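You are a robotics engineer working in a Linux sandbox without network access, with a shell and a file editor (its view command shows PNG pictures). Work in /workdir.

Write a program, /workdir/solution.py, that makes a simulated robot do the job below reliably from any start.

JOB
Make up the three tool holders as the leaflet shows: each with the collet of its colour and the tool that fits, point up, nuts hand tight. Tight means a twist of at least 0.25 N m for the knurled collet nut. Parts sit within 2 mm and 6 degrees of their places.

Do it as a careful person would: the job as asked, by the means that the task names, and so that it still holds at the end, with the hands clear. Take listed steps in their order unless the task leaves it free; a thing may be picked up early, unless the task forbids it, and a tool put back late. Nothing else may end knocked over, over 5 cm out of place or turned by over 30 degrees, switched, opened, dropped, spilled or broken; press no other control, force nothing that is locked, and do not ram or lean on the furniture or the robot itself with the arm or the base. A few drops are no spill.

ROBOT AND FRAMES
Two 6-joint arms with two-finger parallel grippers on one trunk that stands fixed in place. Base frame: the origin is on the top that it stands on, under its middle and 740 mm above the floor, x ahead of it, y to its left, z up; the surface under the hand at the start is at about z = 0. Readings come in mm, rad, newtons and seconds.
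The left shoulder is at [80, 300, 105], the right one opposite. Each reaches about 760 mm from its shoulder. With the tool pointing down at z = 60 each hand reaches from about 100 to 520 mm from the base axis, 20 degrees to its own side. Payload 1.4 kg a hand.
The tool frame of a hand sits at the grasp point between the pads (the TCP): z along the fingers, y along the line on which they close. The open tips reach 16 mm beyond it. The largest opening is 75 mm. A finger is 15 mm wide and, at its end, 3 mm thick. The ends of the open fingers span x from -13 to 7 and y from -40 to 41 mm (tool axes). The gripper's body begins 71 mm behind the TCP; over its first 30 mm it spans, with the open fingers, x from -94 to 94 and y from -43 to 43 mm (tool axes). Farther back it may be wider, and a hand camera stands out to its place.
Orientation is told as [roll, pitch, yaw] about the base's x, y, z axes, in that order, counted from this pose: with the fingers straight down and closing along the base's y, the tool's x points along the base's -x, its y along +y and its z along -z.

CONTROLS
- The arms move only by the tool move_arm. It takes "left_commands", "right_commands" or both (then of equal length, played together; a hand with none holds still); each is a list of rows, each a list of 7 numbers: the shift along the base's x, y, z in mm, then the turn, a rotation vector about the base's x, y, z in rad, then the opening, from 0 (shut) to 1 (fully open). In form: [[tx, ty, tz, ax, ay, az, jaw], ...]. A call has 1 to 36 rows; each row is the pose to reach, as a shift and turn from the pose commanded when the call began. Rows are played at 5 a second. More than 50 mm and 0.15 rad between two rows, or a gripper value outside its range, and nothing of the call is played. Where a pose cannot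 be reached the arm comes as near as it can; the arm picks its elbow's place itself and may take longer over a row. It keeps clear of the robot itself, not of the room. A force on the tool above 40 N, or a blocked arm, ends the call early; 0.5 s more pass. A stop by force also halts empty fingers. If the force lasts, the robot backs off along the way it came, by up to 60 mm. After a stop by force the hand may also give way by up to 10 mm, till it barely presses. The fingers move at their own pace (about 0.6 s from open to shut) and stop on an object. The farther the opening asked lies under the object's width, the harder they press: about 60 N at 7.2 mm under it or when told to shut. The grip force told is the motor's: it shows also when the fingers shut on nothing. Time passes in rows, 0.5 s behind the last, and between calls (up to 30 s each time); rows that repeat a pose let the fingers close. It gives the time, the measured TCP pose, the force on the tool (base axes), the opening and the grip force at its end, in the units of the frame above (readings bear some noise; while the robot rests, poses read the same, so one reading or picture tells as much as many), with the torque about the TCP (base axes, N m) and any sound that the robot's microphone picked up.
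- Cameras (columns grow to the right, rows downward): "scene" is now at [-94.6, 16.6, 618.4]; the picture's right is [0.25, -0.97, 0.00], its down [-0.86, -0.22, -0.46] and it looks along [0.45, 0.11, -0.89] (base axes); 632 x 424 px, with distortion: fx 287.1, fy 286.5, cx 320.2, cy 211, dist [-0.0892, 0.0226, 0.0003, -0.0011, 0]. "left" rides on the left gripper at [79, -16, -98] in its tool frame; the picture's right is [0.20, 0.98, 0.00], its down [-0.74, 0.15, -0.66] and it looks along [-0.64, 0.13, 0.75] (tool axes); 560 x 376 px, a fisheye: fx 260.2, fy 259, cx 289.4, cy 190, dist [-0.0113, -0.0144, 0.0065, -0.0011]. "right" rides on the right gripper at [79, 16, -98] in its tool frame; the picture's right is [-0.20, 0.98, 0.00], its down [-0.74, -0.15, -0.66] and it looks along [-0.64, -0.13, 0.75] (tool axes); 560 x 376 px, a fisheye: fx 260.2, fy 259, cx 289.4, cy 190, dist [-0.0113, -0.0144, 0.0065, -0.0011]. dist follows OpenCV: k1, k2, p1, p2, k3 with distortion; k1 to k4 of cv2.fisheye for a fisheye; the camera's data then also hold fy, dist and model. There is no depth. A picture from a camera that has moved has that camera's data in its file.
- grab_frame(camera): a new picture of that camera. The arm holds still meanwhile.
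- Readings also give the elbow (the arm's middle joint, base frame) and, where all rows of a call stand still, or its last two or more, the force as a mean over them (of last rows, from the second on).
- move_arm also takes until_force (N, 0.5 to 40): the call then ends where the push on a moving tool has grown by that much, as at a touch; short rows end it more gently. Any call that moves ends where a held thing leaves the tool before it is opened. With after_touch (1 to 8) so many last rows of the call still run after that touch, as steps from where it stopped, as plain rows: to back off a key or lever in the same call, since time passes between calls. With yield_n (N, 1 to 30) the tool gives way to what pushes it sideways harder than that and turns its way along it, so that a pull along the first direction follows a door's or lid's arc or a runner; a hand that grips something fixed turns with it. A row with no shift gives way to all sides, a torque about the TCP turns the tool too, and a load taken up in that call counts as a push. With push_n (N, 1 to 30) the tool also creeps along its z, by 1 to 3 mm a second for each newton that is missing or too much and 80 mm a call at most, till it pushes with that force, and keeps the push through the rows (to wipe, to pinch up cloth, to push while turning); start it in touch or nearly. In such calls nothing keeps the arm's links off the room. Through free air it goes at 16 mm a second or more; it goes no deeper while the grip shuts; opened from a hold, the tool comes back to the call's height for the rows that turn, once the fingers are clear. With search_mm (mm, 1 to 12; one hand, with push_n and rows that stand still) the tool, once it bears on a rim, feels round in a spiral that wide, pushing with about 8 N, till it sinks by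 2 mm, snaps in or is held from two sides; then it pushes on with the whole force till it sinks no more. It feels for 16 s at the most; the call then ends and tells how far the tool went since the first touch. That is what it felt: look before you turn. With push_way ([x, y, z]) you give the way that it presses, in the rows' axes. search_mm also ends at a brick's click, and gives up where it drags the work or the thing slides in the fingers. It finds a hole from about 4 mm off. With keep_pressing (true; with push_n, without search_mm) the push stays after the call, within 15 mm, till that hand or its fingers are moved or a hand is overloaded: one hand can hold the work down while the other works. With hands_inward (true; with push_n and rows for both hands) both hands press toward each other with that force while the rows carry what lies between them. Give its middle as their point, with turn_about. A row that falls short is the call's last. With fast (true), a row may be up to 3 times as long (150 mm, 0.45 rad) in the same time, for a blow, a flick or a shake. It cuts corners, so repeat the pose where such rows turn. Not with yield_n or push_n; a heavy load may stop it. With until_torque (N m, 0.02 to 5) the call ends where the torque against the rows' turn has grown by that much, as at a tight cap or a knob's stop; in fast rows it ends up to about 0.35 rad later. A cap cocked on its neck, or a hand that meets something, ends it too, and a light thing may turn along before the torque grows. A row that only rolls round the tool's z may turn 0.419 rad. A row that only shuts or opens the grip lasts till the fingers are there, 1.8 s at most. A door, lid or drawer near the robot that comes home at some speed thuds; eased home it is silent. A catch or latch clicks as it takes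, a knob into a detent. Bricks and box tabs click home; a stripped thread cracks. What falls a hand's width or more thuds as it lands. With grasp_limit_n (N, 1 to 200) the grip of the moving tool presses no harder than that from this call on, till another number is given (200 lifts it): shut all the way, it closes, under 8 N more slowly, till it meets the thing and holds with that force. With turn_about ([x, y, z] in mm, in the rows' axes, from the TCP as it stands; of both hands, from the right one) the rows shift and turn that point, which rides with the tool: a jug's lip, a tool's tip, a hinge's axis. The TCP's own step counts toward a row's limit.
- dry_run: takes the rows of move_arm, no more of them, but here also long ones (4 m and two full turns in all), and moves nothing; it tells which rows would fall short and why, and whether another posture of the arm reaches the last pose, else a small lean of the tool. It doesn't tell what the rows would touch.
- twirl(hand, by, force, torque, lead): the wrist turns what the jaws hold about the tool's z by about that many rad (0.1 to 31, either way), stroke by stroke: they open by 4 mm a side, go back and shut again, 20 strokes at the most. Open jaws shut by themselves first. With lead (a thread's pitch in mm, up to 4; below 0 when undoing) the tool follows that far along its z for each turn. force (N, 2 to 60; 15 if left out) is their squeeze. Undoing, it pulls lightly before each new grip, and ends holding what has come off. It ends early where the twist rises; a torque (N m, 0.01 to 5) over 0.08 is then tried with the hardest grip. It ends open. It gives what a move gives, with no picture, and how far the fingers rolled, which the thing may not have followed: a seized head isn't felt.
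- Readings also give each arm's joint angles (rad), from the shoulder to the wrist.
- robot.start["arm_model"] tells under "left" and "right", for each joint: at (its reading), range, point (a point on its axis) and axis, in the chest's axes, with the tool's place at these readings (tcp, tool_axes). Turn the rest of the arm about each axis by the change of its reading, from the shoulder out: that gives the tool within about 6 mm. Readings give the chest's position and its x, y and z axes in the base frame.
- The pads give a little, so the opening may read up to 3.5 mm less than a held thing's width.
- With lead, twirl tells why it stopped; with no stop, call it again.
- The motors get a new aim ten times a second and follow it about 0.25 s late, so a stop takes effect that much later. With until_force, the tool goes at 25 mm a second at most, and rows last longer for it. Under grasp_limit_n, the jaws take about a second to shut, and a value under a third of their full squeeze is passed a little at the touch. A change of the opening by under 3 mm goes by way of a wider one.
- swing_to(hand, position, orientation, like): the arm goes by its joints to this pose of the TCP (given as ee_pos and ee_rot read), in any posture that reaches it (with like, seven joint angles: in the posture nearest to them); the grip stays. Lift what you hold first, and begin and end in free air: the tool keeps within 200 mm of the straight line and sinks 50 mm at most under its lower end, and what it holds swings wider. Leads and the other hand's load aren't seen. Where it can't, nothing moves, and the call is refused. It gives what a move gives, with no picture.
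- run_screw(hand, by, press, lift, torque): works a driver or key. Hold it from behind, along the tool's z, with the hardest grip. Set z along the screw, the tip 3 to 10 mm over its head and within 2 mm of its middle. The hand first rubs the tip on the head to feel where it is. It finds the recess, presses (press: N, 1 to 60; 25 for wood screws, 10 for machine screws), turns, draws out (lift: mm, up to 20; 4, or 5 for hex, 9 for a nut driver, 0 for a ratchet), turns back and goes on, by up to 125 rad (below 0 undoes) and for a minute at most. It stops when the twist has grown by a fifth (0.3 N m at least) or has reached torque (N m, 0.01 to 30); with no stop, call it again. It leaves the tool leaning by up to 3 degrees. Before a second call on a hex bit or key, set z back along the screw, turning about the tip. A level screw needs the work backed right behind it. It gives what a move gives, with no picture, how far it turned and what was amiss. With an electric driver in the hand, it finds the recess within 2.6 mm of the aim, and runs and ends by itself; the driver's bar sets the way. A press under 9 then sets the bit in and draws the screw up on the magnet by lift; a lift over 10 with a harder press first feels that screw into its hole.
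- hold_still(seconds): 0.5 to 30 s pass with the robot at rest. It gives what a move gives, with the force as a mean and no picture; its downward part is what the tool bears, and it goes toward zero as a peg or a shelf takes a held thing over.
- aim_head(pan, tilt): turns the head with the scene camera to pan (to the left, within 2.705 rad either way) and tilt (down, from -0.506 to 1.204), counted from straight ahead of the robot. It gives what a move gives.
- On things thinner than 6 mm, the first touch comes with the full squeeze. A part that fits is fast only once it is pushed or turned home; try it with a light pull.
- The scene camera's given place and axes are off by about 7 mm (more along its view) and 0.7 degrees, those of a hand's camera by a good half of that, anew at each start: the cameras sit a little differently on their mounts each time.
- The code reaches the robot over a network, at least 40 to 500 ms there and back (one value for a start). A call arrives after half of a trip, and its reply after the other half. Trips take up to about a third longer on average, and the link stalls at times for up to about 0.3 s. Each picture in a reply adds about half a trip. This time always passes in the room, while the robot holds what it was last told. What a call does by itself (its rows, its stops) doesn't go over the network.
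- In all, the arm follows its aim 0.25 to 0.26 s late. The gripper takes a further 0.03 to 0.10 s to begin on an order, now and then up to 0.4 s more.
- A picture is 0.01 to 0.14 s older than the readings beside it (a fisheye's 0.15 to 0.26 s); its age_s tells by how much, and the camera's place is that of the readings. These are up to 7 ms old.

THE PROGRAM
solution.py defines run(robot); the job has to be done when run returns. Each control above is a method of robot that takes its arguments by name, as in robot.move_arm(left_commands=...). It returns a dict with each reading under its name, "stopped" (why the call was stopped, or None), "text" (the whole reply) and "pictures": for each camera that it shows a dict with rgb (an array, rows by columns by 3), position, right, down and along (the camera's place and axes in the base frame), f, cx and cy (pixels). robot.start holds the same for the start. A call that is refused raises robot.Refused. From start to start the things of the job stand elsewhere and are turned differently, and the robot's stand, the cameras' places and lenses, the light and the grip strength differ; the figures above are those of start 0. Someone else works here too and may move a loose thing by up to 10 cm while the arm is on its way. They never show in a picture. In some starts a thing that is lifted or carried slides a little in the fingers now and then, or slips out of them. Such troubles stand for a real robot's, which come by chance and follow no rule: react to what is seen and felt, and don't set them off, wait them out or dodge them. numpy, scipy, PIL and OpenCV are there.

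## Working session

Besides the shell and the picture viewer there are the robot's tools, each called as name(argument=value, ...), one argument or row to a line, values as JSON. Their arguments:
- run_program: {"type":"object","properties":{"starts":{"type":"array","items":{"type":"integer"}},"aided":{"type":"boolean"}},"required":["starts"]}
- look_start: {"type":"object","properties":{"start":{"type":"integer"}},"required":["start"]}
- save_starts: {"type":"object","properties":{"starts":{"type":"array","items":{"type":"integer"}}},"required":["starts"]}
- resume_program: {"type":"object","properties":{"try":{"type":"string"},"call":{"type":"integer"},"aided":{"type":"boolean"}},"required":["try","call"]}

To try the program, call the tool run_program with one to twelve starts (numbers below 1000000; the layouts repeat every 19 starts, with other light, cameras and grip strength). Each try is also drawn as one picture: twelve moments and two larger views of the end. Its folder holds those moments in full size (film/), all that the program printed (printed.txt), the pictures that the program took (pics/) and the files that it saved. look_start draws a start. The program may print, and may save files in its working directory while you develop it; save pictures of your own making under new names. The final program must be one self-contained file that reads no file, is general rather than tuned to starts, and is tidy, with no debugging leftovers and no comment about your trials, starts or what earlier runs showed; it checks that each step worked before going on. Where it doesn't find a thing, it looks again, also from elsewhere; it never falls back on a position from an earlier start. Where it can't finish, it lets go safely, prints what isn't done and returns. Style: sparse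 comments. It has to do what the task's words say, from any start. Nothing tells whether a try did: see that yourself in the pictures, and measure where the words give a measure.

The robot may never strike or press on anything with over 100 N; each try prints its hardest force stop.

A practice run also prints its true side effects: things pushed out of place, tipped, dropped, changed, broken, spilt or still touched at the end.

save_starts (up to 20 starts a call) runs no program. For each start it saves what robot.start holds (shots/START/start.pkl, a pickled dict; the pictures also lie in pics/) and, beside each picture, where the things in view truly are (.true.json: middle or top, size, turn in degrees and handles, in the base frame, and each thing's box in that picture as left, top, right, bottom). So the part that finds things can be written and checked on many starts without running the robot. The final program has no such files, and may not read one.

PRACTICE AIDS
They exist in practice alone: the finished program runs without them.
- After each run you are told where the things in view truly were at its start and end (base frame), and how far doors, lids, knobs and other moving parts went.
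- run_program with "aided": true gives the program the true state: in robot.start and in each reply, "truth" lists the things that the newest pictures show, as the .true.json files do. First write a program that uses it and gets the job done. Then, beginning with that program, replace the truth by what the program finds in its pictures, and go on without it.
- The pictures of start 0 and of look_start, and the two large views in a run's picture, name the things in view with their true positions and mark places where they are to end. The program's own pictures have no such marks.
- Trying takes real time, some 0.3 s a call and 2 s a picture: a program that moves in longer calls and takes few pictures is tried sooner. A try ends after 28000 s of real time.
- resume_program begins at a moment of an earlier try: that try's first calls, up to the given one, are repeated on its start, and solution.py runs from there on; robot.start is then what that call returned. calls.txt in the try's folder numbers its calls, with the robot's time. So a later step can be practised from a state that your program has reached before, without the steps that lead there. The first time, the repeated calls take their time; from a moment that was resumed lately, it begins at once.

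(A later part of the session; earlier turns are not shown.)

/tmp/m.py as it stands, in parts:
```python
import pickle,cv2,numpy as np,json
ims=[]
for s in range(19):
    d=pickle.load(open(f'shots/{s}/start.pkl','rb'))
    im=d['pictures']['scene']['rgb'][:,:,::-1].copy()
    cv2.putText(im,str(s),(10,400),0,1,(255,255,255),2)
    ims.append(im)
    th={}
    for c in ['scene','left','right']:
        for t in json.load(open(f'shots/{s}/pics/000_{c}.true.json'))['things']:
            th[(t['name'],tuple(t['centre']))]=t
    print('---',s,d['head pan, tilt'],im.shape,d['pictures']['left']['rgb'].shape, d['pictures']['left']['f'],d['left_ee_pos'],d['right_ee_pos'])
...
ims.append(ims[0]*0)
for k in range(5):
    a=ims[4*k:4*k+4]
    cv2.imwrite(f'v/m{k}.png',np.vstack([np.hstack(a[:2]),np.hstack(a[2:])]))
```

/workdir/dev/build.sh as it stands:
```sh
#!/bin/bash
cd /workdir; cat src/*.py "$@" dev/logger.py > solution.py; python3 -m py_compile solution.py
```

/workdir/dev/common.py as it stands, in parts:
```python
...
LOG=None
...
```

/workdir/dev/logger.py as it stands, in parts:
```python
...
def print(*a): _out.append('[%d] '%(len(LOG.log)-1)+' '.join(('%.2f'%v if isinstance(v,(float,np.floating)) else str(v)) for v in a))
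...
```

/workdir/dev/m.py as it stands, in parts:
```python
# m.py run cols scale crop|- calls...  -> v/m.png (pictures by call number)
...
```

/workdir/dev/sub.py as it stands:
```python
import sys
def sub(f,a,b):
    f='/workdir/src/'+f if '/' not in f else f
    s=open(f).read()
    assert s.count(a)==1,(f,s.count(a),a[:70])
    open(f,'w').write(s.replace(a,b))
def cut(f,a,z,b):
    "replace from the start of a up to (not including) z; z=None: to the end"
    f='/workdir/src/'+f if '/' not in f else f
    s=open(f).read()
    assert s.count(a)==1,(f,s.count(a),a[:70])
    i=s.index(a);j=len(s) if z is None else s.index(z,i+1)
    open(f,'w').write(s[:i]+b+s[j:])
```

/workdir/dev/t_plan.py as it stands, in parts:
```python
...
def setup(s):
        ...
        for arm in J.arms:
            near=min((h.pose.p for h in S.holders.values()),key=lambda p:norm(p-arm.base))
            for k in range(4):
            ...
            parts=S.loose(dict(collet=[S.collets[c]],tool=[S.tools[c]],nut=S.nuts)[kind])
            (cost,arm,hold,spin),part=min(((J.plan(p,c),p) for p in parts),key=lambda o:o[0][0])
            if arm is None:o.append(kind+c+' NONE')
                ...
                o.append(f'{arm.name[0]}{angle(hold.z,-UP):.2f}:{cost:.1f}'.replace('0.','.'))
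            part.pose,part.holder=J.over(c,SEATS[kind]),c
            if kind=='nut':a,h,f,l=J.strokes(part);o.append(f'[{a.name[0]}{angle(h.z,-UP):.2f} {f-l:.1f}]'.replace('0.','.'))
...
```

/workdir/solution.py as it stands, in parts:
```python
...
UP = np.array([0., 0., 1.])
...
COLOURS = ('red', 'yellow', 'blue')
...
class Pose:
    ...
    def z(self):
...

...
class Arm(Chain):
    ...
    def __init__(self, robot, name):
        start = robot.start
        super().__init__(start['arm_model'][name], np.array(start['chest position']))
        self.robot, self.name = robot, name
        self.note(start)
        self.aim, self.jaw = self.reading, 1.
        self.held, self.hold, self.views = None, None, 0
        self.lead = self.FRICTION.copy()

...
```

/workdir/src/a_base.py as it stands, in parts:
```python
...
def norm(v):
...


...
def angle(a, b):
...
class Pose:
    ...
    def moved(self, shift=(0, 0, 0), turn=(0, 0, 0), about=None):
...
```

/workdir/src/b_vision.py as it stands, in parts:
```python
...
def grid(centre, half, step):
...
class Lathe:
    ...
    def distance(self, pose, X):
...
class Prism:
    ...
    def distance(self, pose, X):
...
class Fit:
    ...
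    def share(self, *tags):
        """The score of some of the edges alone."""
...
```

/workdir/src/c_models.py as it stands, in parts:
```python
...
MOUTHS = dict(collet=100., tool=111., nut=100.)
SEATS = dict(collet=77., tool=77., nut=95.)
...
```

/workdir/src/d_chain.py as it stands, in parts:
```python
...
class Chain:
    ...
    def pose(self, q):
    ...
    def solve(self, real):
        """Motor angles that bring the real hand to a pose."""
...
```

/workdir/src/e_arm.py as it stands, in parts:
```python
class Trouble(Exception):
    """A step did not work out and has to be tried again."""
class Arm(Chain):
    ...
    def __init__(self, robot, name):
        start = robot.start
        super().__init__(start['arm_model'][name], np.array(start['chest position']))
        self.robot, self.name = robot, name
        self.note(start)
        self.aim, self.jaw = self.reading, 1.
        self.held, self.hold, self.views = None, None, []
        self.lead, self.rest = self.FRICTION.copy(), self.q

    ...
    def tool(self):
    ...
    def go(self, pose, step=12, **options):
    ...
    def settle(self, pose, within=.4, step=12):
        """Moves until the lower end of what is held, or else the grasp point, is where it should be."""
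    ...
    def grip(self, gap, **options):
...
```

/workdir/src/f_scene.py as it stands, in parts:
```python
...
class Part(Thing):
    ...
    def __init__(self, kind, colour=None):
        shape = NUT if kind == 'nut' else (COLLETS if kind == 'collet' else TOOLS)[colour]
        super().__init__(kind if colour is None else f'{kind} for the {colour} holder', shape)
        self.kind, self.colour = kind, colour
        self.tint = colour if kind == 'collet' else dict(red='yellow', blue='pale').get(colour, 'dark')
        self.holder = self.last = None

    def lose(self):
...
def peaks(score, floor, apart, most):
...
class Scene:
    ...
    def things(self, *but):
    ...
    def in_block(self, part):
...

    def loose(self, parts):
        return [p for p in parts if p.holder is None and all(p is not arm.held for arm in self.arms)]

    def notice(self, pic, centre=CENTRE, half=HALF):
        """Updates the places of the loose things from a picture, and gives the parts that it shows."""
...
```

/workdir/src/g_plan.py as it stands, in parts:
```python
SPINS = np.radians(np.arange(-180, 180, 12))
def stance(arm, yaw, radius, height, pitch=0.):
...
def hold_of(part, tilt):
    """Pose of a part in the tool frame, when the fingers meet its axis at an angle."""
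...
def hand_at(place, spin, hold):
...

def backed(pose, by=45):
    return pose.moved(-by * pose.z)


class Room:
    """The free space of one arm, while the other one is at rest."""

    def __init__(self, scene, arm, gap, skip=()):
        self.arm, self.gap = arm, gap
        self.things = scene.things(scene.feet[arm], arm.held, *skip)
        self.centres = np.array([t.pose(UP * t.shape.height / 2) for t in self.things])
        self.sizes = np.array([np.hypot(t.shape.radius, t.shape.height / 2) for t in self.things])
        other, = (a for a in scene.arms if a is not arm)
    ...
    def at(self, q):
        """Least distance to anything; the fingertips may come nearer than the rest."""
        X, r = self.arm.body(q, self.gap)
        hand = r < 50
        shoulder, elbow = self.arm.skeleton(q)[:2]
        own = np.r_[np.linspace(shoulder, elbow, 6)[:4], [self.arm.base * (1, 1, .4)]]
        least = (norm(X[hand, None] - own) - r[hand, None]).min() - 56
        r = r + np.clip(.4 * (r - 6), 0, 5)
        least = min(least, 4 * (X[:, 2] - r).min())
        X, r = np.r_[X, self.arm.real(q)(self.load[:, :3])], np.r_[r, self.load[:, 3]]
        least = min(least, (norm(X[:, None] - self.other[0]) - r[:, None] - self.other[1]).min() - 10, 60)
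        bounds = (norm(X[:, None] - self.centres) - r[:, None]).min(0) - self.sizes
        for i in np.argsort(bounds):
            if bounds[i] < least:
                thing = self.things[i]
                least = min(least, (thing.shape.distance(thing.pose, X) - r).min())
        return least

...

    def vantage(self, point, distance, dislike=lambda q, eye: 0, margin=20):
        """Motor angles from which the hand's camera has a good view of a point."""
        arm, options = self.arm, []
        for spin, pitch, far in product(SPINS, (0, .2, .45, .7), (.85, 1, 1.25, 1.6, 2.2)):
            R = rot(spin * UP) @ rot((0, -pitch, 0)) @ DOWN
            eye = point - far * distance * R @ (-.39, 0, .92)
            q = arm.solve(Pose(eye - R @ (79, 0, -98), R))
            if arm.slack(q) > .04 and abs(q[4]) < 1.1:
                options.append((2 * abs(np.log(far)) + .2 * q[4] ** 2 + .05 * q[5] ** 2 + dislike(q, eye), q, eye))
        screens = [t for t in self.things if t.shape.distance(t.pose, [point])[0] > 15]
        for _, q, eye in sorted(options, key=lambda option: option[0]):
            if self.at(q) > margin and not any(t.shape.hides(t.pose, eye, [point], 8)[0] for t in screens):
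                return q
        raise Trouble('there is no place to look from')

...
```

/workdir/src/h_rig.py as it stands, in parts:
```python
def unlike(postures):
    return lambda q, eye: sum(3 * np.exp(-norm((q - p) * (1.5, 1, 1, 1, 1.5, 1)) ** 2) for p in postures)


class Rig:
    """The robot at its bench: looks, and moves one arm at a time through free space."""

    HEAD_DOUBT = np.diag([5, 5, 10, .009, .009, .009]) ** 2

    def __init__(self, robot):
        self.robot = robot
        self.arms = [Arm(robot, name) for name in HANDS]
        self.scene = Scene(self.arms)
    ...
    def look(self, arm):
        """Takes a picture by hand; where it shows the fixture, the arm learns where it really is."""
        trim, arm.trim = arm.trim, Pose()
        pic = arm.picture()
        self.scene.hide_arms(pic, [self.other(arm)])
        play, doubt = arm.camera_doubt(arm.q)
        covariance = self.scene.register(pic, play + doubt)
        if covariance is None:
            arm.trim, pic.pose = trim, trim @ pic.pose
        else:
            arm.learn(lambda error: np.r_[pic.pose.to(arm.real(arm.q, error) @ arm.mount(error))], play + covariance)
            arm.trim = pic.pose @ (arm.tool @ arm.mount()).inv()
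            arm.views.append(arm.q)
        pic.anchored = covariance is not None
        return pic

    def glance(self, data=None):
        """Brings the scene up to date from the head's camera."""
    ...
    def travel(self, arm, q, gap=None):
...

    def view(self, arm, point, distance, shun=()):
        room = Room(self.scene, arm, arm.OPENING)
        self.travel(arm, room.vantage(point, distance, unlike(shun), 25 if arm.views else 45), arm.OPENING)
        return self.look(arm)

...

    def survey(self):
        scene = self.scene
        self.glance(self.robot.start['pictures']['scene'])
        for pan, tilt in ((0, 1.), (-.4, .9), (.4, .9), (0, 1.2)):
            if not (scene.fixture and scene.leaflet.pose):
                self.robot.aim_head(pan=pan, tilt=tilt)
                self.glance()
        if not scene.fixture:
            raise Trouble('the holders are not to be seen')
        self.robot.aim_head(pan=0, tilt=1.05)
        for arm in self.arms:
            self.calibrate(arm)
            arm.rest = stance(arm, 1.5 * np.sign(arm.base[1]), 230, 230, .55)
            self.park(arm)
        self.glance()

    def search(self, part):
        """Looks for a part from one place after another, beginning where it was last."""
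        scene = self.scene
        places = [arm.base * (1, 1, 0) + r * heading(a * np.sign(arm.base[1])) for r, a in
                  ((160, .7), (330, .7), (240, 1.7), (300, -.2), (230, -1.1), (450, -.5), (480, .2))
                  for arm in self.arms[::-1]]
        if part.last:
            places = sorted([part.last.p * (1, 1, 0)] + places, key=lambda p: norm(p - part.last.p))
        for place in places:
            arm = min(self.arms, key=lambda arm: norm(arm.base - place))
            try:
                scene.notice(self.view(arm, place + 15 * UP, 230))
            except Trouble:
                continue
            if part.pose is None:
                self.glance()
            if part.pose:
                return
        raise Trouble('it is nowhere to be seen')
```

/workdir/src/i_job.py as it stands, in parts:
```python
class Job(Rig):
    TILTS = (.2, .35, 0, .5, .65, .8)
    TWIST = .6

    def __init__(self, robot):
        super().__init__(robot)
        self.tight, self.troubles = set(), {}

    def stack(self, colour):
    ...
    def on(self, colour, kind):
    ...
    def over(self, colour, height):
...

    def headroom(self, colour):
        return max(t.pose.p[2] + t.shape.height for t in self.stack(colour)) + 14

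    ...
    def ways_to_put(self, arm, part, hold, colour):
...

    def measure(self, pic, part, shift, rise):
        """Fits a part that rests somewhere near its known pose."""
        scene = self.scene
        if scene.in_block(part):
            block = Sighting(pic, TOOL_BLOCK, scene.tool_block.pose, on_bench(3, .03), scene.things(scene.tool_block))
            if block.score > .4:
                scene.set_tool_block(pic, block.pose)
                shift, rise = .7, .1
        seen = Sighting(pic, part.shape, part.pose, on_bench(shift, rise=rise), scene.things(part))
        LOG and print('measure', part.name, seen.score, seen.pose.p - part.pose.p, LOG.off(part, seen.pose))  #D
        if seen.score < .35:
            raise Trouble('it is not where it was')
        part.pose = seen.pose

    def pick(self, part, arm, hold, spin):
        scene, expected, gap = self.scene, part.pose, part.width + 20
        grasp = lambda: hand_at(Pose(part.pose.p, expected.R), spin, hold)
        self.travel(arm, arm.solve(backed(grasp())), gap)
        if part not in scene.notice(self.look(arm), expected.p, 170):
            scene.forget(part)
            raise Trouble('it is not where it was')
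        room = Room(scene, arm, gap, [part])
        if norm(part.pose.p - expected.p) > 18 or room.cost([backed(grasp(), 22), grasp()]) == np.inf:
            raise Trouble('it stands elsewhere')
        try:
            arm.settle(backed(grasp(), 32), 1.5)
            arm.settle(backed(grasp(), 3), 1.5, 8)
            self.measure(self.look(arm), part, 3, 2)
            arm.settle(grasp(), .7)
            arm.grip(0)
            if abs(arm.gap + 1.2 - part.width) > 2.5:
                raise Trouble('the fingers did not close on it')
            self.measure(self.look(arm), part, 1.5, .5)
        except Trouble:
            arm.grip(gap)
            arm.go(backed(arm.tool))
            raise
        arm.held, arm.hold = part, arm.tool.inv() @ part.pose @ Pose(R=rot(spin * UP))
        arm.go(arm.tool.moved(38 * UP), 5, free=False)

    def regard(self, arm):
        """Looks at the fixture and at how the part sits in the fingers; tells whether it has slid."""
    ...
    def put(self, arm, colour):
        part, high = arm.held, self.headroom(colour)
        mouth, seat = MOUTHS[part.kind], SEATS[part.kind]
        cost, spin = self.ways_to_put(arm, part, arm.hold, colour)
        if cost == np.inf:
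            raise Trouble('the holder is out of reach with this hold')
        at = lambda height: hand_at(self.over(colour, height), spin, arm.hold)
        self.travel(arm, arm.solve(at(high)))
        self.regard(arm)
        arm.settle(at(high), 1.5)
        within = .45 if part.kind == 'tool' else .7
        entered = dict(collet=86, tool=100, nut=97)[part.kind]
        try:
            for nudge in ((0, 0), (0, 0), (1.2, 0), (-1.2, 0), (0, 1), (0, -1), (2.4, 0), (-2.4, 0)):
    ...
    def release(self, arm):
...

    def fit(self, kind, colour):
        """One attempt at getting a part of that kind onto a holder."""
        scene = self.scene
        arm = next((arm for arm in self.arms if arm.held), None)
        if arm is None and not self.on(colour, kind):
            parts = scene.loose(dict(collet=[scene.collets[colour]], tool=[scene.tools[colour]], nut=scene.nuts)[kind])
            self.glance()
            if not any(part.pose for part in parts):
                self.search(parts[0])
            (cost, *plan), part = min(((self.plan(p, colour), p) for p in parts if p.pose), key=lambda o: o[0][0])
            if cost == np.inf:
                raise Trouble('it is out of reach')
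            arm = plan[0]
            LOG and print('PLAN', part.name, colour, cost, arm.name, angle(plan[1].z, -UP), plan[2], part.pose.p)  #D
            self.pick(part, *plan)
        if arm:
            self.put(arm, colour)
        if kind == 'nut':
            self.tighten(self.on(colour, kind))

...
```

```bash
cd /workdir && cat > /tmp/e.py <<'E'
exec(open('/workdir/dev/sub.py').read())
sub('f_scene.py',"self.kind, self.colour = kind, colour","self.kind, self.colour, self.width = kind, colour, 2 * shape.radius")
sub('f_scene.py',"    def loose(self",'''    def forget(self, part):
        if self.in_block(part):
            self.tool_block.unsure = True
        else:
            part.lose()

    def loose(self''')
sub('h_rig.py',"(1.5, 1, 1, 1, 1.5, 1)","(1, .5, .5, 1.2, 1, .5)")
E
python3 /tmp/e.py; python3 dev/t_plan.py 8 2>&1 | tail -12; (python3 dev/t_plan.py 0 1 2 3 4 5 6 7 9 > /tmp/o1 2>&1 &  python3 dev/t_plan.py 10 11 12 13 14 15 16 17 18 >/tmp/o2 2>&1; wait; tail -qn 10 /tmp/o1 /tmp/o2)
```

```text
[[-1.28  0.29  1.3  -0.26  0.67  1.2 ]
 [-0.96  0.53  0.79  0.05  0.02  0.12]
 [-1.19  0.02  1.65 -0.65  0.47  0.64]
 [-0.98  0.58  0.71  0.13  0.14  0.76]]
[[ 0.62  0.19  1.26  0.12 -0.    0.64]
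 [ 1.06 -0.14  1.76 -0.12 -0.7  -1.45]
 [ 0.42  0.03  1.44  0.1   0.   -1.88]
 [ 0.66  0.03  1.44  0.1  -0.    1.85]]
8 <long 34> <long 34> l.20:.0 r.20:.0 r.65:.8 r.35:.2 toolyellow NONE r.35:.2 r.35:.3 [l.20 2.8] r.35:.3 [r.00 2.8] l.80:1.9 [r.00 2.8] 10
0 <long 34> <long 34> l.20:.0 l.20:.1 l.20:.0 r.80:.8 r.50:.4 r.35:.1 l.20:.3 [l.00 2.8] l.35:.5 [l.20 2.8] <long 33> r.65:1.2 [l.20 2.8] 12
1 <long 34> <long 34> r.20:.0 r.35:.1 r.20:.3 r.35:.2 r.35:.5 r.35:.2 l.35:.3 [l.20 2.8] l.50:.5 [r.00 2.8] r.20:2.4 [r.00 2.8] 12
2 <long 36> <long 34> r.20:.0 r.50:.6 r.20:.2 r.35:.1 r.35:.1 r.35:.1 l.35:.3 [r.00 2.8] r.35:.3 [r.00 2.8] <long 35> r.35:.7 [r.00 2.8] 12
3 <long 34> <long 34> l.20:.0 l.50:1.7 r.20:.1 r.35:.1 r.35:.5 r.35:.1 l.35:.3 [l.20 2.8] l.50:.5 [r.00 2.8] <long 35> r.80:1.6 [r.00 2.8] 11
4 <long 34> <long 34> l.20:.0 l.50:.2 r.20:.0 r.35:.1 r.35:.1 r.35:.1 l.35:.3 [l.20 2.8] r.35:.4 [r.00 2.8] r.20:1.3 [r.00 2.8] 13
5 <long 34> <long 34> r.20:.0 r.50:.3 l.65:1.0 r.35:.1 r.35:.1 r.35:.1 l.35:.3 [l.20 2.8] r.35:.3 [r.00 2.8] l.80:2.0 [r.00 2.8] 11
6 TROUBLE there is no place to look from 0
7 <long 36> <long 34> r.20:.2 r.20:.1 r.20:.0 r.35:.1 r.35:.2 r.35:.2 r.35:.3 [r.00 2.8] r.20:.6 [r.00 2.8] r.65:.9 [r.00 2.8] 11
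9 <long 35> <long 36> colletred NONE l.35:.1 r.20:.0 r.35:.2 toolyellow NONE r.20:1.5 l.35:.3 [l.00 2.8] r.35:.4 [r.00 2.8] r.35:.4 [r.00 2.8] 12
10 <long 34> <long 34> l.65:.5 l.50:.2 r.20:.0 r.35:.1 r.20:.7 r.35:.2 l.35:.3 [l.20 2.8] r.35:.3 [r.00 2.8] l.80:1.9 [r.00 2.8] 11
11 <long 34> <long 34> r.20:.1 r.20:.0 l.65:.9 r.35:.2 r.35:.2 r.35:.2 l.35:.3 [l.20 2.8] r.35:.4 [r.00 2.8] r.20:.9 [r.00 2.8] 13
12 <long 36> <long 34> l.35:.1 l.20:.0 l.20:.0 l.65:1.2 l.35:.1 l.35:.1 l.35:.3 [l.00 2.8] l.50:.5 [l.20 2.8] l.20:2.4 [l.00 2.8] 11
13 <long 36> <long 34> r.20:.0 r.20:.0 r.20:.3 r.35:.1 r.35:.1 r.35:.1 l.35:.3 [r.00 2.8] l.65:1.0 [r.00 2.8] nutblue NONE [r.00 2.8] 11
14 <long 35> <long 34> l.35:.1 r.20:.0 r.20:.0 r.35:.1 r.35:.1 r.35:.1 l.35:.3 [r.00 2.8] r.20:.5 [r.00 2.8] r.20:.8 [r.00 2.8] 12
15 <long 34> <long 34> r.20:.2 l.50:.2 l.65:.9 r.35:.2 toolyellow NONE r.20:1.1 r.35:.3 [l.20 2.8] r.50:.5 [r.00 2.8] r.65:2.0 [r.00 2.8] 15
16 <long 35> <long 34> r.20:.1 r.20:.0 r.65:.9 r.35:.1 r.20:1.4 r.35:.2 r.35:.3 [r.00 2.8] r.35:.3 [r.00 2.8] r.35:.3 [r.00 2.8] 11
17 <long 34> <long 34> r.50:.9 l.50:.2 r.20:.1 r.35:.5 r.35:.3 r.35:.8 l.35:.3 [l.20 2.8] r.35:.3 [r.00 2.8] l.80:2.2 [r.00 2.8] 12
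18 <long 34> <long 34> l.20:.0 r.20:.0 r.20:.0 r.35:.2 r.35:.3 r.20:2.1 l.35:.3 [l.20 2.8] r.35:.4 [r.00 2.8] r.80:1.4 [r.00 2.8] 11
```

```bash
cd /workdir && cat > /tmp/a.py <<'E'
__name__='x';exec(open('/workdir/dev/t_plan.py').read())
for s,k,c in((8,'tool','yellow'),(15,'tool','yellow'),(9,'collet','red')):
    J=setup(s);S=J.scene;part=(S.tools if k=='tool' else S.collets)[c];print(s,part.pose.p)
    for arm in J.arms:arm.rest=stance(arm,1.5*np.sign(arm.base[1]),230,230,.55)
    for arm in J.arms:
        room=Room(S,arm,part.width+20,[part])
        for tilt in(-.4,-.2,0,.2,.35,.5,.65,.8,1,1.2):
            hold=hold_of(part,tilt);o=[]
            for sp in SPINS:
                g=hand_at(part.pose,sp,hold);qs=[arm.solve(p) for p in(g.moved(38*UP),backed(g),g)]
                if min(map(arm.slack,qs))>.03:o.append((min(map(room.at,qs)),sp,min(map(arm.slack,qs)),qs[-1]))
            if o:b=max(o);print(' ',arm.name,tilt,np.array(b[:3]),b[3],'put',round(J.ways_to_put(arm,part,hold,c)[0],1))
print(arm.limits.T)
E
python3 /tmp/a.py; python3 dev/m.py 007 2 3 400,200,632,400 22 0
```

```text
8 [ 164. -319.    4.]
  left 0.8 [-18.83  -1.47   0.08] [-1.39  0.9   0.65 -0.79 -0.05 -0.05] put 0.0
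  left 1 [ 6.87 -2.09  0.11] [-1.26  0.94  0.68 -0.86 -0.68 -0.54] put 0.0
  left 1.2 [ 4.71 -2.09  0.31] [-1.22  0.85  1.01 -1.33 -0.79 -0.41] put 0.0
  right -0.4 [ 2.85 -1.47  0.03] [-0.83 -0.24  2.15 -0.    0.23 -0.6 ] put 0.4
  right -0.2 [ 3.81 -1.26  0.07] [-0.62 -0.38  2.15 -0.04  0.12 -0.62] put 0.9
  right 0 [ 6.13 -0.84  0.12] [-0.37 -0.51  2.17 -0.09  0.   -0.47] put inf
  right 0.2 [-3.19 -0.84  0.14] [-0.22 -0.71  2.23 -0.11 -0.12 -0.61] put 0.1
  right 0.35 [-8.69 -0.63  0.15] [-0.09 -0.87  2.28 -0.14 -0.18 -0.52] put 0.0
  right 0.5 [-16.96  -0.63   0.08] [ 0.12 -1.01  2.33 -0.13 -0.33 -0.68] put 0.0
  right 0.65 [-52.79  -0.21   0.17] [-0.12 -1.3   2.4  -0.18 -0.05 -0.07] put 0.0
15 [ 158. -282.    4.]
  left 0.65 [-21.54  -1.47   0.04] [-1.4   0.88  0.63 -0.59 -0.04 -0.06] put 0.0
  left 0.8 [-9.65 -2.09  0.06] [-1.29  0.89  0.64 -0.59 -0.55 -0.63] put 0.0
  left 1 [15.68 -2.3   0.12] [-1.22  0.9   0.71 -0.68 -0.84 -0.8 ] put 0.0
  left 1.2 [ 4.72 -2.3   0.31] [-1.18  0.82  1.01 -1.1  -1.   -0.65] put 0.0
  right -0.2 [ 0.4  -0.42  0.06] [-0.08 -0.32  2.12 -0.03  0.07 -0.33] put 0.9
  right 0 [-1.67 -0.42  0.11] [ 0.   -0.53  2.18 -0.08  0.   -0.42] put inf
  right 0.2 [-7.65 -0.42  0.12] [ 0.14 -0.74  2.24 -0.1  -0.11 -0.55] put 0.1
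  right 0.35 [-14.35  -0.42   0.1 ] [ 0.31 -0.88  2.28 -0.1  -0.23 -0.7 ] put 0.0
  right 0.5 [-19.6   -0.21   0.06] [ 0.48 -1.06  2.33 -0.11 -0.31 -0.62] put 0.0
9 [154. 238.   0.]
  left -0.4 [13.5   0.21  0.18] [-0.2  -0.03  2.13 -0.16 -0.15  0.38] put 0.4
  left -0.2 [13.4   0.21  0.23] [-0.27 -0.24  2.22 -0.22 -0.09  0.47] put 0.4
  left 0 [-0.27  0.21  0.27] [-0.37 -0.46  2.3  -0.27 -0.    0.58] put 1.1
  left 0.2 [-9.54  0.    0.3 ] [-0.55 -0.67  2.37 -0.3   0.1   0.54] put 0.0
  left 0.35 [-18.03   1.05   0.09] [-0.75 -0.59  2.33 -0.09  0.34  1.81] put 0.0
  left 0.5 [-24.73  -1.88   0.07] [-0.17 -0.62  2.36 -0.09 -0.5  -1.74] put 0.0
  left 0.65 [-35.55  -0.21   0.04] [-1.1  -1.19  2.53 -0.22  0.49  0.77] put 0.0
  right -0.4 [-58.54  -2.72   0.05] [ 1.58  0.92  0.73 -0.25 -0.37  2.01] put 0.4
  right 0.5 [-17.56   1.26   0.18] [ 1.41  0.83  0.81 -0.56 -0.07 -0.14] put 0.0
  right 0.65 [0.92 2.3  0.11] [ 1.29  0.89  0.7  -0.41  0.54  0.91] put 0.0
  right 0.8 [0.09 2.51 0.05] [ 1.23  0.98  0.59 -0.29  0.76  1.17] put 0.0
  right 1 [-36.34   2.51   0.19] [ 1.18  0.92  0.8  -0.49  0.96  1.16] put 0.0
  right 1.2 [-145.28    2.51    0.28] [ 1.13  0.89  0.97 -0.74  1.16  1.09] put 0.0
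[[-2.58 -1.54 -0.21 -2.87 -1.54 -2.06]
 [ 3.02  2.06  2.81  0.21  1.54  2.06]]
```

View /workdir/v/m.png

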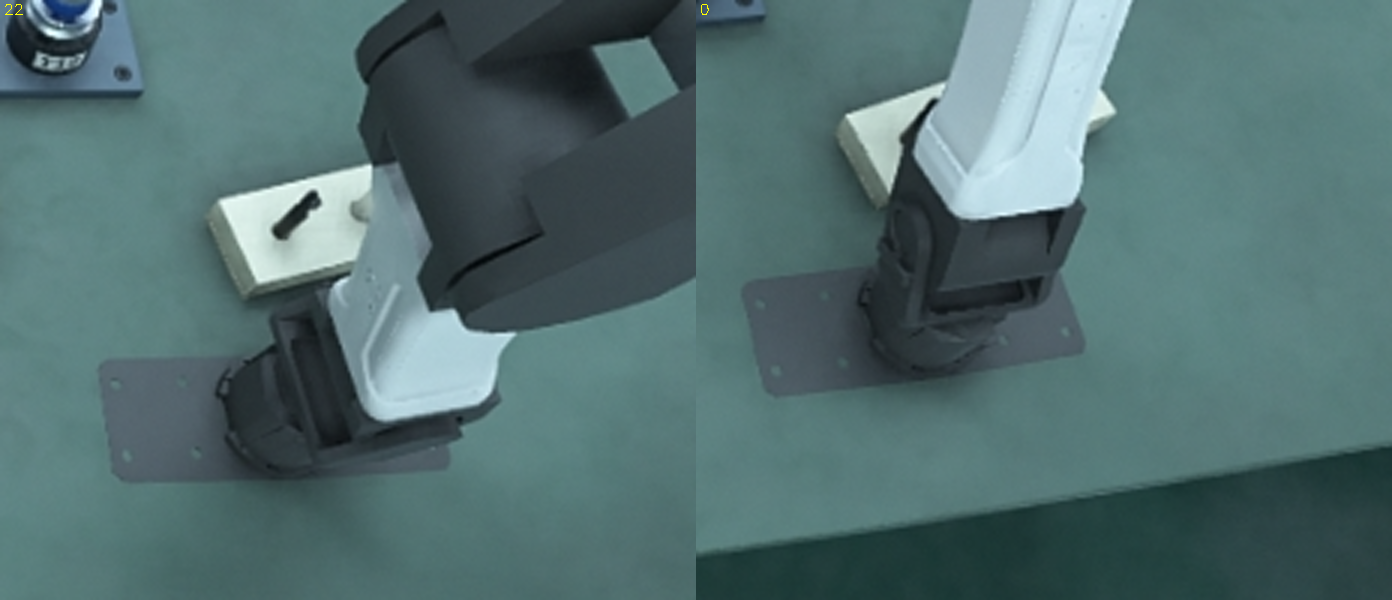

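```bash
cd /workdir && cat > /tmp/e.py <<'E'
exec(open('/workdir/dev/sub.py').read())
sub('g_plan.py',".min() - 56",".min() - 49")
cut('g_plan.py',"def backed(","class Room:","")
cut('h_rig.py',"def unlike(","class Rig","")
cut('h_rig.py',"    def view(self","    def survey",'''    def view(self, arm, point, dislike=lambda q, eye: 0):
        room = Room(self.scene, arm, arm.OPENING)
        self.travel(arm, room.vantage(point, 210, dislike, 25 if arm.views else 45), arm.OPENING)
        return self.look(arm)

    def calibrate(self, arm):
        """Looks at the fixture with the wrist bent in different ways."""
        nearest = min((h.pose.p for h in self.scene.holders.values()), key=lambda p: norm(p - arm.base))
        for wrist in ((0, 0, 0), (-.3, .5, 1.2), (-1.1, 0, 0), (-.3, -.5, -1.2), (-.5, 0, 0), (0, 0, .6), (0, 0, -.6)):
            if arm.views < 4:
                pic = self.view(arm, nearest + 60 * UP, lambda q, eye: norm((q[3:] - wrist) * (3, 2, 1)))
                if pic.anchored:
                    self.scene.notice(pic)
        if arm.views < 2:
            raise Trouble(f'the {arm.name} camera does not find the fixture')

''')
sub('h_rig.py',"arm.views.append(arm.q)","arm.views += 1")
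sub('h_rig.py',"place + 15 * UP, 230)","place + 15 * UP)")
sub('e_arm.py',"None, None, []","None, None, 0")
sub('g_plan.py',"dislike=lambda q, eye: 0, margin=20","dislike, margin")
cut('i_job.py',"class Job(Rig)","    TWIST",'''class Target:
    """Where a part is to go: its pose there, from how far above it comes, and what it may touch."""

    def __init__(self, pose, rise=40., skip=()):
        self.pose, self.rise, self.skip = pose, rise, skip


class Job(Rig):
    TILTS = (.2, 0, .35, .5, -.2, .65, -.4, .8, 1.)
''')
cut('i_job.py',"    def headroom(","    def measure",'''    def seat(self, kind, colour):
        stack = self.stack(colour)
        top = max(t.pose.p[2] + t.shape.height for t in stack)
        return Target(self.over(colour, SEATS[kind]), top + 14 - SEATS[kind], stack)

    def access(self, arm, part, hold, target):
        """The cost and the spin of the best way down to a target with that hold."""
        room = Room(self.scene, arm, part.width + 18, [part, *target.skip])
        grasps = [hand_at(target.pose, spin, hold) for spin in SPINS]
        return min((room.cost([g.moved(f * target.rise * UP) for f in (1, 0, .5)]), s) for g, s in zip(grasps, SPINS))

    def plan(self, part, start, target):
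        """The cost, arm, hold and spin of the best pick from which the part can go to the target."""
        best = np.inf, None, None, None
        for tilt, arm in product(self.TILTS, self.arms):
            hold, cost = hold_of(part, tilt), 2 * (tilt - .15) ** 2
            if cost < best[0]:
                cost += self.access(arm, part, hold, target)[0]
            if cost < best[0]:
                more, spin = self.access(arm, part, hold, Target(start))
                if cost + more < best[0]:
                    best = cost + more, arm, hold, spin
        return best

    def fetch(self, part, seat):
        """Picks a part up for its seat, by way of a free place on the bench where that is easier."""
        cost, *pick = self.plan(part, part.pose, seat)
        stop = None
        for place in self.scene.free_places(part, (240, 0, 0))[:4] if part.kind != 'tool' else ():
            if cost > 1.5:
                first, second = self.plan(part, part.pose, Target(Pose(place))), self.plan(part, Pose(place), seat)
                if first[0] + second[0] + 1 < cost:
                    cost, pick, stop = first[0] + second[0] + 1, first[1:], Target(Pose(place))
        if cost == np.inf:
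            raise Trouble('it is out of reach')
        LOG and print('PLAN', part.name, cost, pick[0].name, angle(pick[1].z, -UP), pick[2], part.pose.p, stop and stop.pose.p)  #D
        self.pick(part, *pick)
        if stop:
            self.set_down(pick[0], stop)

    def set_down(self, arm, target):
        part = arm.held
        spin = self.access(arm, part, arm.hold, target)[1]
        at = lambda rise: hand_at(target.pose.moved(rise * UP), spin, arm.hold)
        self.travel(arm, arm.solve(at(40)))
        self.regard(arm)
        arm.settle(at(7), 1.5, 8)
        arm.go(at(-4), 2, free=False)
        self.release(arm)
        part.pose = Pose(part.pose.p * (1, 1, 0) + target.pose.p * UP, target.pose.R)
        arm.go(at(40), 8, free=False)

''')
cut('i_job.py',"        scene, expected, gap = self.scene, part.pose","            arm.grip(0)",'''        scene, expected, gap = self.scene, part.pose, part.width + 18
        at = lambda rise: hand_at(Pose(part.pose.p + rise * UP, expected.R), spin, hold)
        self.travel(arm, arm.solve(at(40)), gap)
        if part not in scene.notice(self.look(arm), expected.p, 170):
            scene.forget(part)
            raise Trouble('it is not where it was')
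        if norm(part.pose.p - expected.p) > 18 or Room(scene, arm, gap, [part]).cost([at(20), at(0)]) == np.inf:
            raise Trouble('it stands elsewhere')
        try:
            arm.settle(at(30), 1.5)
            arm.settle(at(4), 1.5, 8)
            self.measure(self.look(arm), part, 3, 2)
            arm.settle(at(0), .7)
''')
sub('i_job.py',"arm.go(backed(arm.tool))","arm.go(arm.tool.moved(36 * UP), free=False)")
cut('i_job.py',"        part, high = arm.held","        if cost == np.inf:\n            raise Trouble('the holder",'''        part, target = arm.held, self.seat(arm.held.kind, colour)
        mouth, seat, high = MOUTHS[part.kind], SEATS[part.kind], SEATS[part.kind] + target.rise
        cost, spin = self.access(arm, part, arm.hold, target)
''')
cut('i_job.py',"        arm = next((arm for arm in self.arms if arm.held), None)","        if kind == 'nut':",'''        if not any(arm.held for arm in self.arms) and not self.on(colour, kind):
            parts = scene.loose(dict(collet=[scene.collets[colour]], tool=[scene.tools[colour]], nut=scene.nuts)[kind])
            self.glance()
            if not any(part.pose for part in parts):
                self.search(parts[0])
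            self.fetch(self.share(parts, colour), self.seat(kind, colour))
        for arm in self.arms:
            if arm.held:
                self.put(arm, colour)
''')
sub('i_job.py',"        if kind == 'nut':\n","        if kind == 'nut' and self.on(colour, kind):\n")
sub('i_job.py',"    def fit(self",'''    def share(self, parts, colour):
        """Which of several like parts a holder gets, so that all have short ways to go."""
        parts = [p for p in parts if p.pose]
        colours = [colour] + [c for c in COLOURS if c != colour and not self.on(c, parts[0].kind)][:len(parts) - 1]
        ways = [[norm(p.pose.p - self.over(c, 0).p) ** 2 for p in parts] for c in colours]
        return parts[linear_sum_assignment(ways)[1][0]]

    def fit(self''')
f='/workdir/dev/t_plan.py'
cut(f,"            near=min(","            arm.rest=","""            def look(arm):
                arm.views+=1
                if len(sys.argv)==2:print(arm.q)
                class P:anchored=False
                return P
            J.look=look;J.calibrate(arm)
""")
cut(f,"            (cost,arm,hold,spin),part=","            part.pose,part.holder=","""            part=J.share(parts,c)
            def pick(part,arm,hold,spin):
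                g=hand_at(part.pose.moved(40*UP),spin,hold);J.travel(arm,arm.solve(g),part.width+18)
                o.append(f'{arm.name[0]}{np.arctan2(-hold.z[0],-hold.z[2]):.2f}:{J.access(arm,part,hold,Target(part.pose))[0]:.1f}'.replace('0.','.'));arm.held,arm.hold,arm.gap=part,hold,part.width
            def down(arm,t):
                co,sp=J.access(arm,arm.held,arm.hold,t);J.travel(arm,arm.solve(hand_at(t.pose.moved(t.rise*UP),sp,arm.hold)));arm.held.pose=t.pose;arm.held=None
                if not t.skip:o.append('>%d,%d>'%tuple(t.pose.p[:2]))
                if co>.5:o.append('(%.1f)'%co)
            J.pick,J.set_down=pick,down
            for k in range(3):
                if not any(a.held for a in J.arms):J.fetch(part,J.seat(kind,c))
            down([a for a in J.arms if a.held][0],J.seat(kind,c))
""")
sub(f,"if n>32","if n>42")
sub('f_scene.py',"    def loose(self",'''    def free_places(self, part, near):
        """Open places on the bench, the best first."""
        places = grid(near, 240, 20)
        points = places.reshape(-1, 3)
        room = np.min([t.shape.distance(t.pose, points + 10 * UP) for t in self.things(part)], 0)
        merit = np.where((room > 45) & (points[:, 0] > 90), np.minimum(room, 90) - .25 * norm(points - near), -999)
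        return [places[ij] for ij in peaks(merit.reshape(places.shape[:2]), -999, 3, 8)]

    def loose(self''')
E
python3 /tmp/e.py; python3 dev/t_plan.py 8 2>&1 | tail -12; (python3 dev/t_plan.py 0 1 2 3 4 5 6 7 9 > /tmp/o1 2>&1 &  python3 dev/t_plan.py 10 11 12 13 14 15 16 17 18 >/tmp/o2 2>&1; wait; tail -qn 10 /tmp/o1 /tmp/o2)
```

```text
[-0.88  0.37  1.01 -0.02  0.01  0.04]
[-1.21  0.1   1.51 -0.33  0.65  1.11]
[-0.9  -0.25  1.89 -0.78  0.04  0.05]
[-0.55  0.05  1.57 -0.41 -0.62 -1.01]
[ 0.38 -0.1   1.56 -0.08  0.01  0.04]
[-0.1  -0.44  1.96 -0.28  0.63  1.04]
[ 0.49 -0.63  2.16 -0.64 -0.18 -0.22]
[ 0.84 -0.5   2.   -0.33 -0.59 -0.92]
8 l.20:.0 r.20:.0 r.65:.4 r.35:.0 r.20:2.0 (0.5) r.35:.1 l.35:.3 [l.20 2.8] r.35:.3 [r.00 2.8] r.35:.3 [r.00 2.8] 10
0 l.20:.0 l.20:.1 l.20:.0 r.80:.0 r.50:.0 r.35:.0 l.20:.4 [l.00 2.8] l.35:.3 [l.20 2.8] r.35:.3 [l.20 2.8] 10
1 r.20:.0 r.35:.1 r.20:.3 r.35:.1 r.35:.1 r.35:.1 l.35:.3 [l.20 2.8] l.50:.2 [r.00 2.8] r.20:2.1 [r.00 2.8] 18
2 r.20:.0 r.50:.3 r.20:.2 r.35:.0 r.35:.0 r.35:.0 r.35:.3 [r.00 2.8] r.35:.3 [r.00 2.8] r.35:.3 [r.20 2.5] 10
3 l.20:.0 l.50:1.4 r.20:.0 r.35:.0 r.35:.1 r.35:.0 l.35:.3 [l.20 2.8] l.50:.2 [r.00 2.8] r.35:.3 [r.00 2.8] 17
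4 l.20:.0 l.50:.0 r.20:.0 r.35:.0 r.35:.0 r.35:.0 l.35:.3 [l.20 2.8] r.20:1.0 [r.00 2.8] r.35:.3 [r.00 2.8] 9
5 r.20:.0 r.50:.0 l.65:.1 r.35:.0 r.35:.0 r.35:.0 l.35:.3 [l.20 2.8] r.35:.3 [r.00 2.8] r.35:.3 [r.00 2.8] 9
6 r.20:.0 r.35:.0 r.20:.1 r.35:.0 r.35:.0 r.35:.0 r.20:.3 [r.20 2.8] r-.20:2.5 >120,-100> r.35:.3 [r.00 2.8] r.35:.3 [r.20 2.8] 17
7 r.20:.2 r.20:.1 r.20:.0 r.35:.0 r.35:.1 r.35:.0 r.65:.2 [r.00 2.8] r.35:.3 [r.00 2.8] r.35:.3 [r.20 2.5] 8
9 l-.20:.0 l.35:.0 r.20:.0 r.35:.1 r.20:2.6 r.35:.3 l.35:.3 [l.00 2.8] r.35:.3 [r.00 2.8] r.35:.3 [r.00 2.8] 10
10 l.65:.0 l.50:.0 r.20:.0 r.35:.1 r.35:.4 r.35:.1 l.35:.3 [l.20 2.8] l.50:.2 [r.00 2.8] r.35:.3 [r.00 2.8] 10
11 r.20:.1 r.20:.0 l.65:.0 r.35:.1 r.35:.1 r.35:.1 l.35:.3 [l.20 2.8] r.35:.4 [r.00 2.8] r.35:.3 [r.00 2.8] 10
12 l.20:.1 l.20:.0 l.20:.0 l.65:.7 l.35:.0 l.35:.0 l.35:.3 [l.20 2.5] l.35:1.8 [l.20 2.8] r.35:.3 [l.00 2.8] 18
13 r.20:.0 r.20:.0 r.20:.3 r.35:.0 r.35:.0 r.35:.0 l.35:.3 [r.00 2.8] l.65:.2 [r.00 2.8] r-.20:.5 >140,0> r.35:.3 [r.20 2.5] 17
14 l.35:.0 r.20:.0 r.20:.0 r.35:.0 r.35:.0 r.35:.0 l.35:.3 [r.00 2.8] r.20:.4 [r.00 2.8] r.20:.4 [r.20 2.5] 8
15 r.20:.2 l.50:.0 l.65:.0 r.35:.1 l1.00:1.0 r.35:.2 l.65:.6 [l.20 2.8] r.50:.3 [r.00 2.8] r.35:.3 [r.00 2.8] 11
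16 r.20:.1 r.20:.0 r.80:.0 r.35:.0 r.20:.2 r.35:.1 r.35:.3 [r.00 2.8] r.35:.3 [r.00 2.8] r.35:.3 [r.20 2.5] 8
17 r.50:.6 l.50:.0 r.20:.1 r.35:.1 r.35:.1 r.35:.1 l.35:.3 [l.20 2.8] l.50:.2 [r.00 2.8] r.35:.3 [r.00 2.8] 9
18 l.20:.0 r.20:.0 r.20:.0 r.35:.1 r.35:.1 r.35:.7 l.35:.3 [l.20 2.8] r.35:.3 [r.00 2.8] r.35:.3 [r.00 2.8] 9
```

```bash
cd /workdir && dev/build.sh
```

```text
(no output)
```

run_program(
  starts=[0,8,9,13],
  aided=true,
)

```text
start 0: the program ran to its end; ended at 1783 s after 1923 calls; force stops 0; side effects: none; picture: runs/011_start0/film.png
truly, at the start (base frame, mm): red-ringed collet middle [178.0, 63.0, 17.0], turned 145.0 degrees; thin end mill middle [344.0, -225.0, 37.0], turned -109.0 degrees; yellow-ringed collet middle [199.0, 171.0, 17.0], turned -92.0 degrees; spotting drill middle [380.0, -120.0, 41.0], turned -109.0 degrees; blue-ringed collet middle [209.0, 451.0, 17.0], turned 116.0 degrees; thick end mill middle [362.0, -172.0, 46.0], turned -109.0 degrees; knurled collet nut middle [186.0, 238.0, 11.0], turned -74.0 degrees; knurled collet nut middle [424.0, 83.0, 11.0], turned -154.0 degrees; knurled collet nut middle [205.0, -57.0, 11.0], turned -43.0 degrees; tool block middle [362.0, -172.0, 13.0], turned -109.0 degrees; collet block middle [285.0, 390.0, 9.0], turned -90.0 degrees; leaflet middle [618.0, 186.0, 133.0], turned -90.0 degrees; calculator middle [670.0, -380.0, 10.0], turned -102.0 degrees; magnifying glass middle [670.0, 560.0, 9.0], turned -70.0 degrees
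truly, at the end (base frame, mm): red-ringed collet middle [310.0, 201.0, 94.0], turned -179.0 degrees; thin end mill middle [173.0, 123.0, 4.0], turned -53.0 degrees; yellow-ringed collet middle [310.0, 100.0, 94.0], turned -56.0 degrees; spotting drill middle [380.0, -119.0, 41.0], turned -109.0 degrees; blue-ringed collet middle [310.0, 0.0, 94.0], turned 31.0 degrees; thick end mill middle [310.0, 0.0, 119.0], turned -90.0 degrees; knurled collet nut middle [186.0, 238.0, 11.0], turned -74.0 degrees; knurled collet nut middle [310.0, 100.0, 100.0], turned -173.0 degrees; knurled collet nut middle [310.0, 0.0, 106.0], turned -56.0 degrees; collet block middle [285.0, 390.0, 9.0], turned -90.0 degrees

start 8: the program ran to its end; ended at 840 s after 597 calls; force stops 0; side effects: none; picture: runs/011_start8/film.png
truly, at the start (base frame, mm): red-ringed collet middle [394.0, 102.0, 17.0], turned -128.0 degrees; yellow-ringed collet middle [182.0, -132.0, 17.0], turned 129.0 degrees; spotting drill middle [164.0, -319.0, 41.0], turned -78.0 degrees; blue-ringed collet middle [379.0, 204.0, 17.0], turned -121.0 degrees; knurled collet nut middle [386.0, 330.0, 11.0], turned 38.0 degrees; knurled collet nut middle [162.0, 141.0, 11.0], turned 52.0 degrees; knurled collet nut middle [444.0, -359.0, 11.0], turned 10.0 degrees; collet block middle [285.0, 190.0, 9.0], turned -90.0 degrees; tool block middle [175.0, -374.0, 13.0], turned -78.0 degrees; magnifying glass middle [670.0, 360.0, 9.0], turned -70.0 degrees; leaflet middle [633.0, -38.0, 133.0], turned -93.0 degrees; calculator middle [670.0, -580.0, 10.0], turned -102.0 degrees
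truly, at the end (base frame, mm): red-ringed collet middle [310.0, 0.0, 94.0], turned -141.0 degrees; thin end mill middle [183.0, -428.0, 37.0], turned -80.0 degrees; yellow-ringed collet middle [310.0, -99.0, 94.0], turned 120.0 degrees; spotting drill middle [310.0, -100.0, 114.0], turned -26.0 degrees; blue-ringed collet middle [310.0, -200.0, 94.0], turned -170.0 degrees; thick end mill middle [310.0, -200.0, 119.0], turned 15.0 degrees; knurled collet nut middle [386.0, 330.0, 11.0], turned 38.0 degrees; knurled collet nut middle [310.0, -100.0, 100.0], turned -11.0 degrees; knurled collet nut middle [310.0, -200.0, 100.0], turned 26.0 degrees; tool block middle [174.0, -372.0, 13.0], turned -79.0 degrees

start 9: the program ran to its end; ended at 530 s after 349 calls; force stops 0; side effects: none; picture: runs/011_start9/film.png
truly, at the start (base frame, mm): red-ringed collet middle [154.0, 238.0, 17.0], turned -108.0 degrees; thin end mill middle [194.0, -392.0, 37.0], turned -72.0 degrees; yellow-ringed collet middle [317.0, 185.0, 17.0], turned 157.0 degrees; spotting drill middle [160.0, -285.0, 41.0], turned -72.0 degrees; blue-ringed collet middle [120.0, -106.0, 17.0], turned 175.0 degrees; knurled collet nut middle [397.0, 154.0, 11.0], turned 88.0 degrees; knurled collet nut middle [339.0, 76.0, 11.0], turned 180.0 degrees; knurled collet nut middle [394.0, -207.0, 11.0], turned 156.0 degrees; collet block middle [235.0, 190.0, 9.0], turned -90.0 degrees; leaflet middle [553.0, -119.0, 133.0], turned -86.0 degrees; tool block middle [177.0, -338.0, 13.0], turned -72.0 degrees; magnifying glass middle [620.0, 360.0, 9.0], turned -70.0 degrees; calculator middle [620.0, -580.0, 10.0], turned -102.0 degrees
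truly, at the end (base frame, mm): red-ringed collet middle [260.0, 0.0, 94.0], turned -134.0 degrees; thin end mill middle [192.0, -393.0, 37.0], turned -74.0 degrees; yellow-ringed collet middle [260.0, -100.0, 94.0], turned 121.0 degrees; spotting drill middle [159.0, -285.0, 41.0], turned -73.0 degrees; blue-ringed collet middle [260.0, -200.0, 94.0], turned 102.0 degrees; thick end mill middle [260.0, -200.0, 119.0], turned 6.0 degrees; knurled collet nut middle [397.0, 154.0, 11.0], turned 88.0 degrees; knurled collet nut middle [339.0, 76.0, 11.0], turned 180.0 degrees; knurled collet nut middle [260.0, -200.0, 100.0], turned 116.0 degrees; tool block middle [176.0, -339.0, 13.0], turned -73.0 degrees; collet block middle [235.0, 190.0, 9.0], turned -90.0 degrees

start 13: the program ran to its end; ended at 1270 s after 1193 calls; force stops 0; side effects: none; picture: runs/011_start13/film.png
truly, at the start (base frame, mm): red-ringed collet middle [387.0, -148.0, 17.0], turned -98.0 degrees; thin end mill middle [189.0, -529.0, 37.0], turned -91.0 degrees; yellow-ringed collet middle [113.0, -82.0, 17.0], turned -24.0 degrees; blue-ringed collet middle [342.0, -71.0, 17.0], turned 111.0 degrees; thick end mill middle [190.0, -473.0, 46.0], turned -91.0 degrees; knurled collet nut middle [468.0, 129.0, 11.0], turned -39.0 degrees; knurled collet nut middle [278.0, 294.0, 11.0], turned -43.0 degrees; knurled collet nut middle [158.0, -211.0, 11.0], turned 154.0 degrees; leaflet middle [592.0, -150.0, 133.0], turned -89.0 degrees; collet block middle [235.0, 140.0, 9.0], turned -90.0 degrees; magnifying glass middle [620.0, 310.0, 9.0], turned -70.0 degrees; tool block middle [190.0, -473.0, 13.0], turned -91.0 degrees; calculator middle [620.0, -630.0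, 10.0], turned -102.0 degrees
truly, at the end (base frame, mm): red-ringed collet middle [260.0, -50.0, 94.0], turned -99.0 degrees; thin end mill middle [260.0, -50.0, 110.0], turned 29.0 degrees; yellow-ringed collet middle [260.0, -150.0, 94.0], turned -61.0 degrees; spotting drill middle [106.0, -91.0, 5.0], turned -179.0 degrees; blue-ringed collet middle [260.0, -250.0, 94.0], turned 172.0 degrees; thick end mill middle [190.0, -472.0, 46.0], turned -91.0 degrees; knurled collet nut middle [468.0, 129.0, 11.0], turned -39.0 degrees; knurled collet nut middle [260.0, -50.0, 100.0], turned -134.0 degrees; knurled collet nut middle [158.0, -211.0, 11.0], turned 154.0 degrees; tool block middle [190.0, -473.0, 13.0], turned -91.0 degrees
```

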